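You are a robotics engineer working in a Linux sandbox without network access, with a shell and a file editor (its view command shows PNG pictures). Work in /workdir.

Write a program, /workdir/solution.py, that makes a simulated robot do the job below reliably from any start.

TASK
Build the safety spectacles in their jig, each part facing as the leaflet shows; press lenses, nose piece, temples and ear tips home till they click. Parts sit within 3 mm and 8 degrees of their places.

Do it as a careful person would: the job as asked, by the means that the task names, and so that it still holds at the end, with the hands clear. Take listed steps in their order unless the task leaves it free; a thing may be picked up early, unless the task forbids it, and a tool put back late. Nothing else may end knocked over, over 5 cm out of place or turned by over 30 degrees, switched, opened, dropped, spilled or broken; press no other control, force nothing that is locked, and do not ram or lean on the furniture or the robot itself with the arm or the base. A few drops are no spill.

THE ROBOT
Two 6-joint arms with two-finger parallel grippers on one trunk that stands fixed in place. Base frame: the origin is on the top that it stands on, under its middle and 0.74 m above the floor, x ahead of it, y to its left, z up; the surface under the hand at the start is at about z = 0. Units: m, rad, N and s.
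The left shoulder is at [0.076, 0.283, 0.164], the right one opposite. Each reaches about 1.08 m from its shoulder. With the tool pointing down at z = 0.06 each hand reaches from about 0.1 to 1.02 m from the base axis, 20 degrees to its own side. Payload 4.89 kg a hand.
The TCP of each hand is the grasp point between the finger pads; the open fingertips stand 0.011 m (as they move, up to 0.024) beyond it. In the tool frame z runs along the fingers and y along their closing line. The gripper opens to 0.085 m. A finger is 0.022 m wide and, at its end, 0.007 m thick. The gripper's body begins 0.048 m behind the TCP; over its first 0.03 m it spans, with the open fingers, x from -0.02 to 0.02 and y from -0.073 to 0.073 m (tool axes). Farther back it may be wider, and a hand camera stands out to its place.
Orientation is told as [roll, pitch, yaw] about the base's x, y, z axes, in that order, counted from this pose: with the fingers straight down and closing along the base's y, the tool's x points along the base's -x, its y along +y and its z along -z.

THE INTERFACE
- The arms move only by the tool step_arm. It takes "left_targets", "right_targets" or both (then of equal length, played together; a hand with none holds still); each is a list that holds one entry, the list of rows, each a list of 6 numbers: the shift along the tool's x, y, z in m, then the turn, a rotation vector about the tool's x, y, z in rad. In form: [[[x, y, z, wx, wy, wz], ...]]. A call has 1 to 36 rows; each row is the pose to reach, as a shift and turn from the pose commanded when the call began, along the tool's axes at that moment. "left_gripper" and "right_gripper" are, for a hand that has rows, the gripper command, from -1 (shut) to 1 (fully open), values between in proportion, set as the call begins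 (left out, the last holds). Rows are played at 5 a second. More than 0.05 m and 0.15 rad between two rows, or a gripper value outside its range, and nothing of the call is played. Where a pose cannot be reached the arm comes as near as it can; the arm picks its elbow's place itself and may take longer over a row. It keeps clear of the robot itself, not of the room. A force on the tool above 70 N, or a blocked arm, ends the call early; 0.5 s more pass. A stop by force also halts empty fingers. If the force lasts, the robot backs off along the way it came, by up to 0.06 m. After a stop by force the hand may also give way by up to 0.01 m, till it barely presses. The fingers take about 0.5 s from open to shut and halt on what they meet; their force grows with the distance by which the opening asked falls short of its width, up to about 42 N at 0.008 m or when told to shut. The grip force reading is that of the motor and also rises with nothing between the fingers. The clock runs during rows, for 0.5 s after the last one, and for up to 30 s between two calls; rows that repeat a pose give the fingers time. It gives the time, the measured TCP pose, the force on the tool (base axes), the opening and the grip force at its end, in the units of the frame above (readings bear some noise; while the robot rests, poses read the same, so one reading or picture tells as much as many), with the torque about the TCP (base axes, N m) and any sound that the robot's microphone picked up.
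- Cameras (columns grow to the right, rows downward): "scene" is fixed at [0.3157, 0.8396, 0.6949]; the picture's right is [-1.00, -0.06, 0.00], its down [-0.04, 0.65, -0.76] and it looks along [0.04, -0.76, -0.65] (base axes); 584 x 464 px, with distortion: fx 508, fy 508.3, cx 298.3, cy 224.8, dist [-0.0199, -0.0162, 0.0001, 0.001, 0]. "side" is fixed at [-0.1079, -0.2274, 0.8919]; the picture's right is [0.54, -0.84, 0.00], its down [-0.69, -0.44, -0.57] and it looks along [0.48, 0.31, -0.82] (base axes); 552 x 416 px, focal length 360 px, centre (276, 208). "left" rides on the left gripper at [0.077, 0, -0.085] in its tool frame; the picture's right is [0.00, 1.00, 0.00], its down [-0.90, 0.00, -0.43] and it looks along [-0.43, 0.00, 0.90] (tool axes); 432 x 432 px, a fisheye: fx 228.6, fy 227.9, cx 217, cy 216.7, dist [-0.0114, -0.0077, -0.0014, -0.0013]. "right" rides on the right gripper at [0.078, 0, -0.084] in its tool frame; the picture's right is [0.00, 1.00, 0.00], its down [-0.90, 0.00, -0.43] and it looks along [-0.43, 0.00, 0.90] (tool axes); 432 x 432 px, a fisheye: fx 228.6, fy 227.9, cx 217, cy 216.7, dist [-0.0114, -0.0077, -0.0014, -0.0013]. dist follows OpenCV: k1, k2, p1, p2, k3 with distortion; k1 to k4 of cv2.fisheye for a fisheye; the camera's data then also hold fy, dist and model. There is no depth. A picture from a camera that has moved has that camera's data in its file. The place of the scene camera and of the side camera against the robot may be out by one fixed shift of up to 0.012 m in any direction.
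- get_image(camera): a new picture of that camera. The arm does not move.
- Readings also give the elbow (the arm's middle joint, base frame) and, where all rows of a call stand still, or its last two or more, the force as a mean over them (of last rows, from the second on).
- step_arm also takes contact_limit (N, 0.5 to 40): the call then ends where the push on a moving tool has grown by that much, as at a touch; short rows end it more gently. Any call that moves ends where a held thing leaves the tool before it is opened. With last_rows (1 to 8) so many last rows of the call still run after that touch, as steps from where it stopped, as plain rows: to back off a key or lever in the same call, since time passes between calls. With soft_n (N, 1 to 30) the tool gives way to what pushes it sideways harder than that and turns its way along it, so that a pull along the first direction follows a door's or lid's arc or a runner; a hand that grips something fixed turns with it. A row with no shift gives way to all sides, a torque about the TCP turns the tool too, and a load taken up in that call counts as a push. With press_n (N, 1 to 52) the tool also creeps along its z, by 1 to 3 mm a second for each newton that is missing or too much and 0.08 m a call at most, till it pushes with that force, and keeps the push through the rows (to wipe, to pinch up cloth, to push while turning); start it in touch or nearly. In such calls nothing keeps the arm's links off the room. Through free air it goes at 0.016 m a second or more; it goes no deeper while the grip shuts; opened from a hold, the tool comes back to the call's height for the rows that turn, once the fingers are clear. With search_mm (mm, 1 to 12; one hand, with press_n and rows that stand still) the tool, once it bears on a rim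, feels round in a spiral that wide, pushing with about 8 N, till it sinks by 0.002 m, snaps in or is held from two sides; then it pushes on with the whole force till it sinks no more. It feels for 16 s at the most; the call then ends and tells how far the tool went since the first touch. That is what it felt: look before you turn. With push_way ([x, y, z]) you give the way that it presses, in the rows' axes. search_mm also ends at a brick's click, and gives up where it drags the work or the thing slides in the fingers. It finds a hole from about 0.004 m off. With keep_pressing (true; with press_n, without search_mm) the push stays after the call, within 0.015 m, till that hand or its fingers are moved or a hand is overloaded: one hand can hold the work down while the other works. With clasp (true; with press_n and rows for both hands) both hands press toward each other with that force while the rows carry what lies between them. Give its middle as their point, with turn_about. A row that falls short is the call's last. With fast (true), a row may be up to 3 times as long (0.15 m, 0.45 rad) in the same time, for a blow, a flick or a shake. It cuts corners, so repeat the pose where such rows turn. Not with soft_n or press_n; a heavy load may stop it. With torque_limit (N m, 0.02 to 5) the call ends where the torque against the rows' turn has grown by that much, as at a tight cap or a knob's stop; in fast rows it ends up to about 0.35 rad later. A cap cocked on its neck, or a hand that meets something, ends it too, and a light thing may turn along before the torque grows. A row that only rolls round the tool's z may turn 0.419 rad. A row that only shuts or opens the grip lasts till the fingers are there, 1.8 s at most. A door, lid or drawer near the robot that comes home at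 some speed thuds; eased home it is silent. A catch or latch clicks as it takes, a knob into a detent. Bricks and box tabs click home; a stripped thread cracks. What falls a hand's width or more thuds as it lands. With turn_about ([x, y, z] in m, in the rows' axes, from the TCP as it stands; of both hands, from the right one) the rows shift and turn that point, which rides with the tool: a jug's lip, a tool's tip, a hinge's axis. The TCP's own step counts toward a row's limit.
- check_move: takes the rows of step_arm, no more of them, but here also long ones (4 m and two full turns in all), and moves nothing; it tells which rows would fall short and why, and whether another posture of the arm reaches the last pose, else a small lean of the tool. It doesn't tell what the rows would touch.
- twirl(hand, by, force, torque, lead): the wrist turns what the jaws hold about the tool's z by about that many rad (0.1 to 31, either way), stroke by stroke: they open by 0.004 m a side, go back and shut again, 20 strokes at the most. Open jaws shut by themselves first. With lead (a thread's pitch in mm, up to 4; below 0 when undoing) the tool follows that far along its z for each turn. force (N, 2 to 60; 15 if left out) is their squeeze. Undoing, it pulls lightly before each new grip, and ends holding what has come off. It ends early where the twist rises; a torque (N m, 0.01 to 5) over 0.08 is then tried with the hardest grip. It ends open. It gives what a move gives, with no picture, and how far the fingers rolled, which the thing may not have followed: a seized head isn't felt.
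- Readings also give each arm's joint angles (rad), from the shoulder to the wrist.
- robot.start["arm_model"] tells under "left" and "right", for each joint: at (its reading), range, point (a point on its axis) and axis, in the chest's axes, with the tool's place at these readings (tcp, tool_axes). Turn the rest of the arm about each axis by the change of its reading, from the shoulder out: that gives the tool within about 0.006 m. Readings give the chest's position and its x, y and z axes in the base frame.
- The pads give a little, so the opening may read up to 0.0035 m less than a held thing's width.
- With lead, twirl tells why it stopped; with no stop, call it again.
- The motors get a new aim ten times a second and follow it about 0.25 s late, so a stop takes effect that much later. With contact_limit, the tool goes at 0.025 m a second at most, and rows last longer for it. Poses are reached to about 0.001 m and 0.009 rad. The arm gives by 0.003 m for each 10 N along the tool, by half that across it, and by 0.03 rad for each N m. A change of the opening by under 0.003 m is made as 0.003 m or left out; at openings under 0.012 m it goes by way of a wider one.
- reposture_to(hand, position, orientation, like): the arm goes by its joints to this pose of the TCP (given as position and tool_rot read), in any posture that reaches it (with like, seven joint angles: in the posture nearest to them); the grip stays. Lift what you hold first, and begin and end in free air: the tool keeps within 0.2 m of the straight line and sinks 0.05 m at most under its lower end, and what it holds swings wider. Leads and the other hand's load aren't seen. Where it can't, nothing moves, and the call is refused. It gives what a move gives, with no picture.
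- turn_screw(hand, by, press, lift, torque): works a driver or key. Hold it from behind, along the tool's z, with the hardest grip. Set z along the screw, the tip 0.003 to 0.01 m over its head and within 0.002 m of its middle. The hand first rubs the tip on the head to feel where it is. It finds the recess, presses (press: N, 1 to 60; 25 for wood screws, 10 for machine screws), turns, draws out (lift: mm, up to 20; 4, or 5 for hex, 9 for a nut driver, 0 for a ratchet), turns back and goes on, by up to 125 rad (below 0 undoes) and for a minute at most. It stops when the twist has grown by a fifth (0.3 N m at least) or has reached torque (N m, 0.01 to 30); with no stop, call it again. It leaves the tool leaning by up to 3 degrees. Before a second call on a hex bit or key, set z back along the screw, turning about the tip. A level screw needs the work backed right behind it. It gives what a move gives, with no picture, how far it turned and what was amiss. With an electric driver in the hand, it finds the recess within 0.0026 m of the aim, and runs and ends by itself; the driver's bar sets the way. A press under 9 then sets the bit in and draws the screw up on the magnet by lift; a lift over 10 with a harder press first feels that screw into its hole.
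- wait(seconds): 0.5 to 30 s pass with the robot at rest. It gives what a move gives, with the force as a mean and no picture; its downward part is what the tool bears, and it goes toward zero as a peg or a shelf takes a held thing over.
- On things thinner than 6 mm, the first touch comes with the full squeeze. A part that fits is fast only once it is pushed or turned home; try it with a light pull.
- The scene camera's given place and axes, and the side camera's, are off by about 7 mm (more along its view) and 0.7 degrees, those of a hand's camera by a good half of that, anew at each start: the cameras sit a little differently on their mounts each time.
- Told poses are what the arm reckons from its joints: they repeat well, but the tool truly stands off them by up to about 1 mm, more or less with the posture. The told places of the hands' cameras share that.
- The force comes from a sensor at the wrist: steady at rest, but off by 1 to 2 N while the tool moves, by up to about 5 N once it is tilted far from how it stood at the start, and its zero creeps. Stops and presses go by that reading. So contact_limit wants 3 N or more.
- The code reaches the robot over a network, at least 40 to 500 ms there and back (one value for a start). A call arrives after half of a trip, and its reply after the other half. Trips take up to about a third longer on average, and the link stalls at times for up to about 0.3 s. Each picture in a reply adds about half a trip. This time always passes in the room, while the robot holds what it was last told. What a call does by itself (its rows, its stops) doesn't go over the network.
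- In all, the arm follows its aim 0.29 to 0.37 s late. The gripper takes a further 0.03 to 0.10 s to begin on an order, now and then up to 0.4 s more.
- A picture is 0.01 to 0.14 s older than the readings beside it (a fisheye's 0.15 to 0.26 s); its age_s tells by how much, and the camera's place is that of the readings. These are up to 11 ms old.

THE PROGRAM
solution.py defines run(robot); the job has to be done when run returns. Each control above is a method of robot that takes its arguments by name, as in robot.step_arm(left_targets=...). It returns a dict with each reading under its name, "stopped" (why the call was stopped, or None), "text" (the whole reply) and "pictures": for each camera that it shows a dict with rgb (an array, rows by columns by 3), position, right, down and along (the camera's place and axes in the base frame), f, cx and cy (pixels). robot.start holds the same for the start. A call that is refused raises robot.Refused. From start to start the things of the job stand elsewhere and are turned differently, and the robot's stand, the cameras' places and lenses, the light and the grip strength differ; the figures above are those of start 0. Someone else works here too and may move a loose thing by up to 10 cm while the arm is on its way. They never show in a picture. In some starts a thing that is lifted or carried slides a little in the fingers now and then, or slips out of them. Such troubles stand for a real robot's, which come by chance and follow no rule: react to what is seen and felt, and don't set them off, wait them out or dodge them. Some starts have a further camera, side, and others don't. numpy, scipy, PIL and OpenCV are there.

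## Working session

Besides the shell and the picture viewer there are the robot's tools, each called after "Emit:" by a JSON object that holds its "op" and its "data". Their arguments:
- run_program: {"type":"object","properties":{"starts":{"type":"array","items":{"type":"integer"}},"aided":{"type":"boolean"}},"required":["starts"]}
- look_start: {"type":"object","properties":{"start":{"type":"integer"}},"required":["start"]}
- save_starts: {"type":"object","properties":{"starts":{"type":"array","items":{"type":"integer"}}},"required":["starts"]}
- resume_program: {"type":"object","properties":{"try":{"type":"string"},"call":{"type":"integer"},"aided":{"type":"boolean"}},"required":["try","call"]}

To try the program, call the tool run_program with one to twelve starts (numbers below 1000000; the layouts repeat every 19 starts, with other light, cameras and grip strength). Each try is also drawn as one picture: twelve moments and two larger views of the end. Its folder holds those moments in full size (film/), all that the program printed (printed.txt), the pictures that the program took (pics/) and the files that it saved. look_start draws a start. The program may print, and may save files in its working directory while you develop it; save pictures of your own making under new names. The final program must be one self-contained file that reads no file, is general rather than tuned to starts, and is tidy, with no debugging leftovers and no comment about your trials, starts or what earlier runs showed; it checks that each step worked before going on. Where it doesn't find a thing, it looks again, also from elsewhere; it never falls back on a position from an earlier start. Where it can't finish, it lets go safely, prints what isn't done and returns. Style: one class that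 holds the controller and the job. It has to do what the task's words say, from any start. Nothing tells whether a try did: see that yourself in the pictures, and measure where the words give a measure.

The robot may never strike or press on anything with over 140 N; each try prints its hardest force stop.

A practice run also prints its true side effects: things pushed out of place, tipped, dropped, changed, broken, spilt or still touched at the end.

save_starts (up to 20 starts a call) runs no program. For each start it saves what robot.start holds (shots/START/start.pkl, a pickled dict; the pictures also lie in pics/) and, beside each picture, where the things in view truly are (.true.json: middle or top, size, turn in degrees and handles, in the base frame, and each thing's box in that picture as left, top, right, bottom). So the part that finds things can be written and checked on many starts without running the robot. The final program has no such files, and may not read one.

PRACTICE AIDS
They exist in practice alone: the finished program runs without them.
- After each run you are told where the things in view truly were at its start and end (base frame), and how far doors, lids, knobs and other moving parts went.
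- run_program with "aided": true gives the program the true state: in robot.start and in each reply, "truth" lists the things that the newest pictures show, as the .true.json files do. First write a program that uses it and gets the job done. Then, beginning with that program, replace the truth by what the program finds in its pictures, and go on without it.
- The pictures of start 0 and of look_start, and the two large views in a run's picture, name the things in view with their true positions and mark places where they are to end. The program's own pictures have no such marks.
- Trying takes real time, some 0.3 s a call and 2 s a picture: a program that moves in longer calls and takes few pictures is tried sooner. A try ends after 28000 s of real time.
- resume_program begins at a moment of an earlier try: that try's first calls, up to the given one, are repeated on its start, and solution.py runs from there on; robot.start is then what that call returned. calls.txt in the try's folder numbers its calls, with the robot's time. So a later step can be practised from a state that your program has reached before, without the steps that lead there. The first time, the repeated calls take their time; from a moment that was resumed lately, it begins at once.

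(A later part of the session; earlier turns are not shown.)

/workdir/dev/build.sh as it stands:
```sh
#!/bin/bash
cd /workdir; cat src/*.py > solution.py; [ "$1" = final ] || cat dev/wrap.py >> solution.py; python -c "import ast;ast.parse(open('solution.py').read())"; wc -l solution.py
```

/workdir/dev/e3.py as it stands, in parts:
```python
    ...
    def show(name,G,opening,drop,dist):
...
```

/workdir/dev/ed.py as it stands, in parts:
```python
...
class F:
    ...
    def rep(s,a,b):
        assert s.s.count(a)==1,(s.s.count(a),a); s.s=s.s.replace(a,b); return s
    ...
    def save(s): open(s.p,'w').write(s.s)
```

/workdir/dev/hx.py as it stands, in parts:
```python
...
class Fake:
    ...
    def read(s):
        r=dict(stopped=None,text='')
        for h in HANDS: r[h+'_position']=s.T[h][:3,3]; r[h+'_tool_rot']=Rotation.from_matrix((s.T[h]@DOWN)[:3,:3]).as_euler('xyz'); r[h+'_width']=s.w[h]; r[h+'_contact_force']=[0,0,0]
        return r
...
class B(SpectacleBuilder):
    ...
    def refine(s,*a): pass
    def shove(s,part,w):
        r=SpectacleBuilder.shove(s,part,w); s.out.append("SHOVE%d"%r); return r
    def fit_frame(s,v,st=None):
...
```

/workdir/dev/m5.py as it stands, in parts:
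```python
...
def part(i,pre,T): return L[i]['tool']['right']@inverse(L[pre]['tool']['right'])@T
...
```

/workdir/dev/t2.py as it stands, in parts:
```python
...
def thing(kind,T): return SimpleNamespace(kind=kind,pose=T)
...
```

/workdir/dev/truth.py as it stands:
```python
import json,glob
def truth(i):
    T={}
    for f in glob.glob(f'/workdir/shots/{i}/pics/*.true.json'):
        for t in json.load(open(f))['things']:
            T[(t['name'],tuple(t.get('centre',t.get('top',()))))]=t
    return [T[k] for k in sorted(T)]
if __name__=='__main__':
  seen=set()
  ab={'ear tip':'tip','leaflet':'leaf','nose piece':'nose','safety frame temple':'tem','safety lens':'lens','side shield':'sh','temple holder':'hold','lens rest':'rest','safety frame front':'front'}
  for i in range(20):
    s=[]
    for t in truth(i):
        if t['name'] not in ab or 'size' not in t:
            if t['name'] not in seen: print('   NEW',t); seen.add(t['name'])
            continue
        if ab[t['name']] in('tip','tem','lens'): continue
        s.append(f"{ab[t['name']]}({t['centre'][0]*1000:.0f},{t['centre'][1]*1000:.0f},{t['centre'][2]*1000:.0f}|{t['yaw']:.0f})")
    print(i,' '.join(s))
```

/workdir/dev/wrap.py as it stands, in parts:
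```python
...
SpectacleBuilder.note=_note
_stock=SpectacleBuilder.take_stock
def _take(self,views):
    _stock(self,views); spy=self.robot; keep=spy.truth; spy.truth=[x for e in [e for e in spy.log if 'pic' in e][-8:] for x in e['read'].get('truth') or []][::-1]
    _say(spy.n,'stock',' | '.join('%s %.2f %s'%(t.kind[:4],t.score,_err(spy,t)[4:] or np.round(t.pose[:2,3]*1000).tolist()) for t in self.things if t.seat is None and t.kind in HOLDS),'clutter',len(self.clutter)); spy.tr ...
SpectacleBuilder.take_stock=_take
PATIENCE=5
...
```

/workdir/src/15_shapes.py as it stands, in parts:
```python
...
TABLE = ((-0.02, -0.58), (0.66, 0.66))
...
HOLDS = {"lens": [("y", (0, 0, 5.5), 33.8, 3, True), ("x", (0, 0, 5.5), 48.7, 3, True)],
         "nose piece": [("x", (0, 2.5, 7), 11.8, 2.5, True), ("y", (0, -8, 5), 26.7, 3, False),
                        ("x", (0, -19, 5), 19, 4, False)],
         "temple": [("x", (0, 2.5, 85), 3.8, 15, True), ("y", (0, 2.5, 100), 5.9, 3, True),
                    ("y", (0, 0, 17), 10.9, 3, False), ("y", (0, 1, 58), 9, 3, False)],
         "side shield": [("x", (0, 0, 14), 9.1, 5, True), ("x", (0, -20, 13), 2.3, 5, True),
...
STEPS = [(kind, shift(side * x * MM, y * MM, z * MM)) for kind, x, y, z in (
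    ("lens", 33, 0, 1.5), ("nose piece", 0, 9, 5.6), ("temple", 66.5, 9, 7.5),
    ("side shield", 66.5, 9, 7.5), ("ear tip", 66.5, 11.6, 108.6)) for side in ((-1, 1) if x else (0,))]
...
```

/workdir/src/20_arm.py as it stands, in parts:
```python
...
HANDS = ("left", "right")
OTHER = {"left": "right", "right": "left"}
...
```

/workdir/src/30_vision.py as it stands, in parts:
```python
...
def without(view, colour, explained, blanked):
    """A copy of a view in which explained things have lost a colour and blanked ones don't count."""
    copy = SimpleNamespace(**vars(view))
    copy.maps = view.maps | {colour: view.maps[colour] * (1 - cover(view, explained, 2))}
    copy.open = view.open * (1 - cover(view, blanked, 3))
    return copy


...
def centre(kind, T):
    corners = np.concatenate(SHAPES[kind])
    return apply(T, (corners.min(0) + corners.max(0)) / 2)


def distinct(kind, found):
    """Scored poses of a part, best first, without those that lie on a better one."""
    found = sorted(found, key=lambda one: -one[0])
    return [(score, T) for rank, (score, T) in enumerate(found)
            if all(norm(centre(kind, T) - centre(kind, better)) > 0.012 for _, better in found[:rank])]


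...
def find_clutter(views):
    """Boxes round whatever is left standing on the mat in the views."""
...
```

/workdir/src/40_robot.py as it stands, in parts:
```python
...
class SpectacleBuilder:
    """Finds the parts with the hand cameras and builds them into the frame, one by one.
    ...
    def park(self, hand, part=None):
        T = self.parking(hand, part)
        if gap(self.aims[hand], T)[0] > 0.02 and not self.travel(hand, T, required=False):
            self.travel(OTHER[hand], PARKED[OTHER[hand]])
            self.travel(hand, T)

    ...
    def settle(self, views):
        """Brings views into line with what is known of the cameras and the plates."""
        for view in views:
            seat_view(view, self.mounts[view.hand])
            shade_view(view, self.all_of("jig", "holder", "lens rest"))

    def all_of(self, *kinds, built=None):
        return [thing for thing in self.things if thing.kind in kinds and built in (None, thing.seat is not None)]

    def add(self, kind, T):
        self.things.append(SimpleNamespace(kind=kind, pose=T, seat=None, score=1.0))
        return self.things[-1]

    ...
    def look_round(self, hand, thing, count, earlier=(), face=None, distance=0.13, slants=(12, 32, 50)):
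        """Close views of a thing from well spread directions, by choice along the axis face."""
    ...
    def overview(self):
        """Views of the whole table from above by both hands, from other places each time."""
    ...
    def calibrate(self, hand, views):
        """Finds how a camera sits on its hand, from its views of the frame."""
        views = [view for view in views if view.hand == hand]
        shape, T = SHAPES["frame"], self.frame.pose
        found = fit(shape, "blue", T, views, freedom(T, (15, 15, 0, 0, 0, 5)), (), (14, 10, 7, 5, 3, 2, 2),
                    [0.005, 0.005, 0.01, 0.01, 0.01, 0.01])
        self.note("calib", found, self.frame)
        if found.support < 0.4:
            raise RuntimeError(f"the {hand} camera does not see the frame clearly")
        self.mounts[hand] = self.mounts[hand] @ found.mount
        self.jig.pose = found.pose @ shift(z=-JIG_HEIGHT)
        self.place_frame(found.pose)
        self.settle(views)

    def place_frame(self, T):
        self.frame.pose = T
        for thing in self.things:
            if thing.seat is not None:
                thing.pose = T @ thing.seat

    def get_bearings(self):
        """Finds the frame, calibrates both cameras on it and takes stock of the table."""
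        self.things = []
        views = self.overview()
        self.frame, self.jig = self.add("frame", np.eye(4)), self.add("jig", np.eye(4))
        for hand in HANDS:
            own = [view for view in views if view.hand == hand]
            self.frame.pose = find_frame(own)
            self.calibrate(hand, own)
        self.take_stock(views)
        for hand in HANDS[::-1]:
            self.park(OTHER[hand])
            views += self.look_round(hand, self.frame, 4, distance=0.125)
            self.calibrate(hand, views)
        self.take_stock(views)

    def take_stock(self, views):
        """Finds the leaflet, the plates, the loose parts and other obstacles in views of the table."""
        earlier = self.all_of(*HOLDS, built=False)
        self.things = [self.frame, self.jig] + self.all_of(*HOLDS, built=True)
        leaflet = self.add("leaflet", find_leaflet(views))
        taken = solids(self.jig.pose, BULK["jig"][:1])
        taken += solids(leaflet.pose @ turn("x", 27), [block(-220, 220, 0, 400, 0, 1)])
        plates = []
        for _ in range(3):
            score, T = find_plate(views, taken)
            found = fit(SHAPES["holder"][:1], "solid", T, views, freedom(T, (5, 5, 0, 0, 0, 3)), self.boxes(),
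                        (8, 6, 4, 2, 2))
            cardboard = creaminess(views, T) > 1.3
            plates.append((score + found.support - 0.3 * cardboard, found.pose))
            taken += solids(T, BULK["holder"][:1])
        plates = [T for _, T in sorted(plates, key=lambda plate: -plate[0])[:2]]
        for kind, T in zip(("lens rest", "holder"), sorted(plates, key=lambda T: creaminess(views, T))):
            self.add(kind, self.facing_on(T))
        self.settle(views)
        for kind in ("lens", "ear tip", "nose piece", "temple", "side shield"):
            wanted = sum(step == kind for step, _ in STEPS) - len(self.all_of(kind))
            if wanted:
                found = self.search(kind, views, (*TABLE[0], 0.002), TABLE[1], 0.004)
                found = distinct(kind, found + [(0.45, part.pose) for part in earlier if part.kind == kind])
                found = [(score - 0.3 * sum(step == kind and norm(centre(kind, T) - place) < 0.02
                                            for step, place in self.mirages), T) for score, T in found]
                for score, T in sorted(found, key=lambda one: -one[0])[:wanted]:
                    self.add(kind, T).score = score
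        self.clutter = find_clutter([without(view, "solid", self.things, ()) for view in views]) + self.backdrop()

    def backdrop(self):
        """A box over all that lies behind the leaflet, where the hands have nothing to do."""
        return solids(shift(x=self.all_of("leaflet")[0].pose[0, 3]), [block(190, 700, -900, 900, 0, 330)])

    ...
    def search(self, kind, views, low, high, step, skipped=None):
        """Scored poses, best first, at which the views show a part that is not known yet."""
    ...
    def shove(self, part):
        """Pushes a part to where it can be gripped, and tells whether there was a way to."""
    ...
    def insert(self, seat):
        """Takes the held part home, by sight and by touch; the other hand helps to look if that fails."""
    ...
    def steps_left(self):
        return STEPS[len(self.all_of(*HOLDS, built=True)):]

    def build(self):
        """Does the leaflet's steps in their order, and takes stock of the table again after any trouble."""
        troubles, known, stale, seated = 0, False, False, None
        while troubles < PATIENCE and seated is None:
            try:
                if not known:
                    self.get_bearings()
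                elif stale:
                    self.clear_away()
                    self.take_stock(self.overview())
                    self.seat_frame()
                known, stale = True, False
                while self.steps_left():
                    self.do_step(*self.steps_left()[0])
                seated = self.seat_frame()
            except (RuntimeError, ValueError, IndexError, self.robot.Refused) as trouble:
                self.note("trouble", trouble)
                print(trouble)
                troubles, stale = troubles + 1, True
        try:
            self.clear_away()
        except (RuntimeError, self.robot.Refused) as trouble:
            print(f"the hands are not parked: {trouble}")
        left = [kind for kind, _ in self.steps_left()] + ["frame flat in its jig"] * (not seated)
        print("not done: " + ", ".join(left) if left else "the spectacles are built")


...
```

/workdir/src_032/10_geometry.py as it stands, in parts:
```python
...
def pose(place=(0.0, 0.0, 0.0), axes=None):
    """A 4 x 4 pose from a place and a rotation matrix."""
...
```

View /workdir/v/a.png

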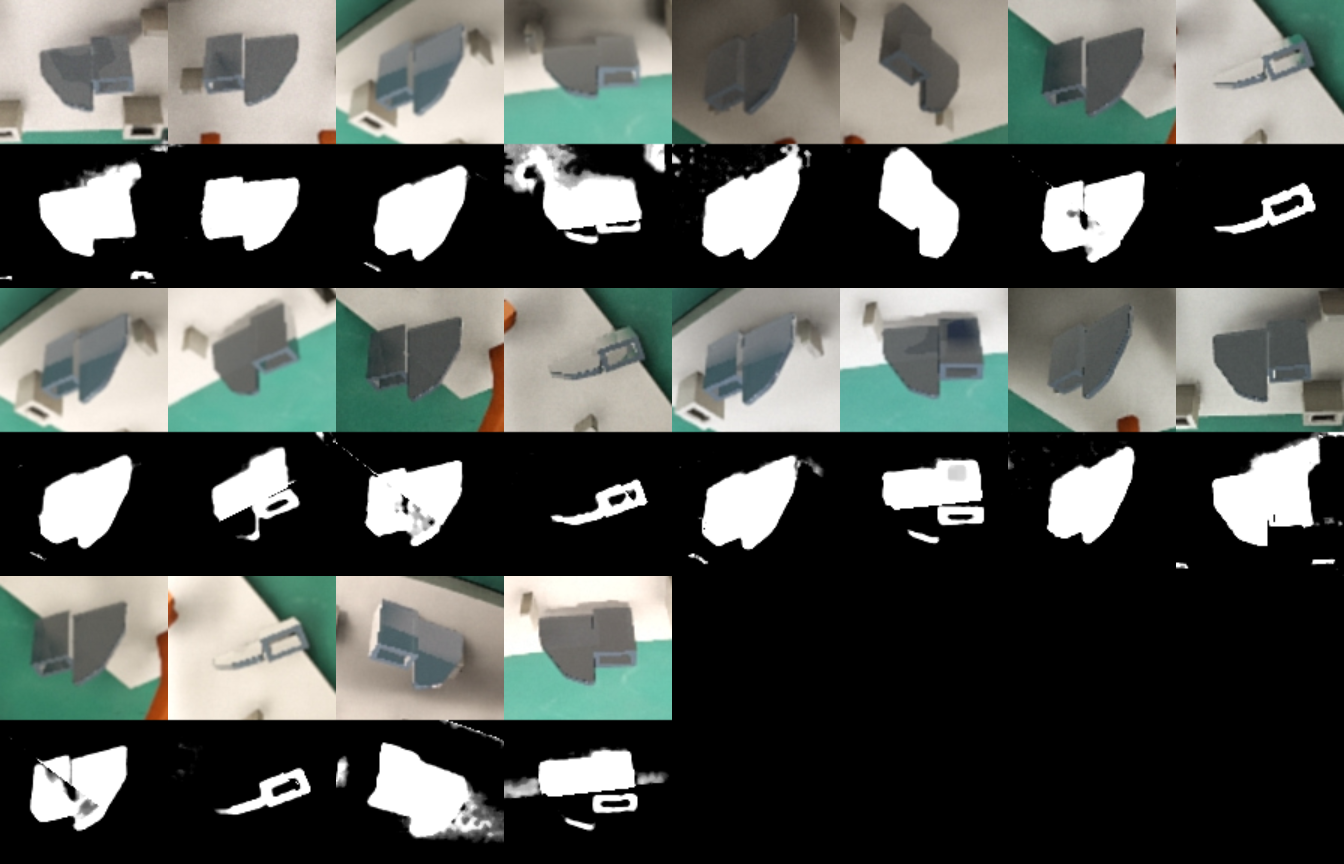

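```bash
cd /workdir; python - <<'E'
import sys; sys.path.insert(0,'dev')
from ed import F
f=F('src/40_robot.py')
f.rep('''            self.calibrate(hand, views)
        self.take_stock(views)

''','''            self.calibrate(hand, views)
        self.take_stock(views)
        self.look_closer()

''').rep('''        earlier = self.all_of(*HOLDS, built=False)
        self.things = [self.frame, self.jig] + self.all_of(*HOLDS, built=True)
''','''        earlier = [(part.kind, 0.45, part.pose) for part in self.all_of(*HOLDS, built=False)]
        self.things = [self.frame, self.jig] + self.all_of(*HOLDS, built=True)
''').rep('''        self.settle(views)
        for kind in ("lens", "ear tip", "nose piece", "temple", "side shield"):
            wanted = sum(step == kind for step, _ in STEPS) - len(self.all_of(kind))
            if wanted:
                found = self.search(kind, views, (*TABLE[0], 0.002), TABLE[1], 0.004)
                found = distinct(kind, found + [(0.45, part.pose) for part in earlier if part.kind == kind])
                found = [(score - 0.3 * sum(step == kind and norm(centre(kind, T) - place) < 0.02
                                            for step, place in self.mirages), T) for score, T in found]
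                for score, T in sorted(found, key=lambda one: -one[0])[:wanted]:
                    self.add(kind, T).score = score
        self.clutter = find_clutter([without(view, "solid", self.things, ()) for view in views]) + self.backdrop()
''','''        self.settle(views)
        self.gather(views, *TABLE, earlier)
        self.clutter = find_clutter([without(view, "solid", self.things, ()) for view in views]) + self.backdrop()

    def gather(self, views, low, high, earlier):
        """Takes as the loose parts the likeliest of the earlier (kind, score, pose) and of what the views show."""
        self.things = [thing for thing in self.things if thing.kind not in HOLDS or thing.seat is not None]
        for kind in ("lens", "ear tip", "nose piece", "temple", "side shield"):
            if wanted := sum(step == kind for step, _ in self.steps_left(built)):
                pass

''') if 0 else None
s=open('src/40_robot.py').read()
a=s.index('        self.settle(views)\n        for kind in ("lens", "ear tip"'); b=s.index('    def backdrop(self):')
s=s[:a]+'''        self.settle(views)
        self.gather(views, *TABLE, earlier)
        self.clutter = find_clutter([without(view, "solid", self.things, ()) for view in views]) + self.backdrop()

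    def gather(self, views, low, high, earlier):
        """Takes as the loose parts the likeliest of the earlier (kind, score, pose) and of what views show in an area."""
        self.things = [thing for thing in self.things if thing.kind not in HOLDS or thing.seat is not None]
        for kind in ("lens", "ear tip", "nose piece", "temple", "side shield"):
            if wanted := sum(step == kind for step, _ in self.steps_left()):
                found = [(score - 0.3 * sum(other == kind and norm(centre(kind, T) - place) < 0.02
                                            for other, place in self.mirages), T)
                         for score, T in self.search(kind, views, (*low, 0.002), high, 0.004)]
                for score, T in distinct(kind, found + [one[1:] for one in earlier if one[0] == kind])[:wanted]:
                    self.add(kind, T).score = score

    def look_closer(self):
        """Searches the fixtures from close by, as long as a part is missing or doubtful."""
        for plate in self.all_of("holder") + self.all_of("jig", "lens rest"):
            loose = [(part.kind, part.score, part.pose) for part in self.all_of(*HOLDS, built=False)]
            if sum(score > 0.55 for _, score, _ in loose) < len(self.steps_left()):
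                hand = min(HANDS, key=lambda hand: norm(self.arms[hand].base - plate.pose[:3, 3]))
                self.park(OTHER[hand])
                if views := self.look_round(hand, plate, 4, distance=0.2):
                    self.gather(views, plate.pose[:2, 3] - 0.12, plate.pose[:2, 3] + 0.12, loose)

'''+s[b:]
open('src/40_robot.py','w').write(s)
F('src/40_robot.py').rep('''            self.calibrate(hand, views)
        self.take_stock(views)

''','''            self.calibrate(hand, views)
        self.take_stock(views)
        self.look_closer()

''').rep('''        earlier = self.all_of(*HOLDS, built=False)
        self.things = [self.frame''','''        earlier = [(part.kind, min(part.score, 0.45), part.pose) for part in self.all_of(*HOLDS, built=False)]
        self.things = [self.frame''').rep('''                    self.take_stock(self.overview())
''','''                    self.take_stock(self.overview())
                    self.look_closer()
''').rep("except (RuntimeError, ValueError, IndexError, self.robot.Refused) as trouble:","except Exception as trouble:").save()
F('dev/wrap.py').rep('''_stock=SpectacleBuilder.take_stock
def _take(self,views):
    _stock(self,views);''','''_stock=SpectacleBuilder.gather
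def _take(self,*a):
    _stock(self,*a);''').rep("SpectacleBuilder.take_stock=_take","SpectacleBuilder.gather=_take").save()
F('dev/hx.py').rep("def shove(s,part,w):\n        r=SpectacleBuilder.shove(s,part,w)","def shove(s,part):\n        r=SpectacleBuilder.shove(s,part)").save()
E
git diff --no-index --stat src_032 src | tail -1; grep -n "def gather" -B22 -A24 src/40_robot.py | sed -n 1,26p; dev/build.sh
```

```text
318-    def take_stock(self, views):
319-        """Finds the leaflet, the plates, the loose parts and other obstacles in views of the table."""
320-        earlier = [(part.kind, min(part.score, 0.45), part.pose) for part in self.all_of(*HOLDS, built=False)]
321-        self.things = [self.frame, self.jig] + self.all_of(*HOLDS, built=True)
322-        leaflet = self.add("leaflet", find_leaflet(views))
323-        taken = solids(self.jig.pose, BULK["jig"][:1])
324-        taken += solids(leaflet.pose @ turn("x", 27), [block(-220, 220, 0, 400, 0, 1)])
325-        plates = []
326-        for _ in range(3):
327-            score, T = find_plate(views, taken)
328-            found = fit(SHAPES["holder"][:1], "solid", T, views, freedom(T, (5, 5, 0, 0, 0, 3)), self.boxes(),
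329-                        (8, 6, 4, 2, 2))
330-            cardboard = creaminess(views, T) > 1.3
331-            plates.append((score + found.support - 0.3 * cardboard, found.pose))
332-            taken += solids(T, BULK["holder"][:1])
333-        plates = [T for _, T in sorted(plates, key=lambda plate: -plate[0])[:2]]
334-        for kind, T in zip(("lens rest", "holder"), sorted(plates, key=lambda T: creaminess(views, T))):
335-            self.add(kind, self.facing_on(T))
336-        self.settle(views)
337-        self.gather(views, *TABLE, earlier)
338-        self.clutter = find_clutter([without(view, "solid", self.things, ()) for view in views]) + self.backdrop()
339-
340:    def gather(self, views, low, high, earlier):
341-        """Takes as the loose parts the likeliest of the earlier (kind, score, pose) and of what views show in an area."""
342-        self.things = [thing for thing in self.things if thing.kind not in HOLDS or thing.seat is not None]
343-        for kind in ("lens", "ear tip", "nose piece", "temple", "side shield"):
2113 solution.pybash: git: command not found
```

```bash
cd /workdir; ls; wc -l src/*.py solution.py; cat dev/build.sh; ls runs | tail -5
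```

```text
dev
pics
runs
shots
solution.py
src
src_024
src_026
src_028
src_032
start0
v
    16 src/00_head.py
    61 src/10_geometry.py
   120 src/15_shapes.py
   275 src/20_arm.py
   568 src/30_vision.py
   990 src/40_robot.py
  2113 solution.py
  4143 total
#!/bin/bash
cd /workdir; cat src/*.py > solution.py; [ "$1" = final ] || cat dev/wrap.py >> solution.py; python -c "import ast;ast.parse(open('solution.py').read())"; wc -l solution.py
036_start142
037_start142
038_start142
039_start142
040_start137
```

```bash
cd /workdir/dev; export OMP_NUM_THREADS=1; (time python hx.py 0 1) 2>&1 | tail -30
```

```text
0 OK  9 rows 2121 calls 347 pics 74 cpu 23 lens:l0/0 lens:l0/0 nose:l15/0 temp:l0/0 temp:l0/0 side:l0/0^ side:r0/0^ ear :l0/0 ear :r0/0
1 OK  9 rows 2204 calls 354 pics 74 cpu 27 lens:l0/0 lens:l0/0 nose:r15/0 temp:r0/0 temp:r0/0 side:l0/0^ side:l0/0^ ear :r0/0 ear :r0/0

real	0m50.297s
user	0m49.915s
sys	0m0.316s
```

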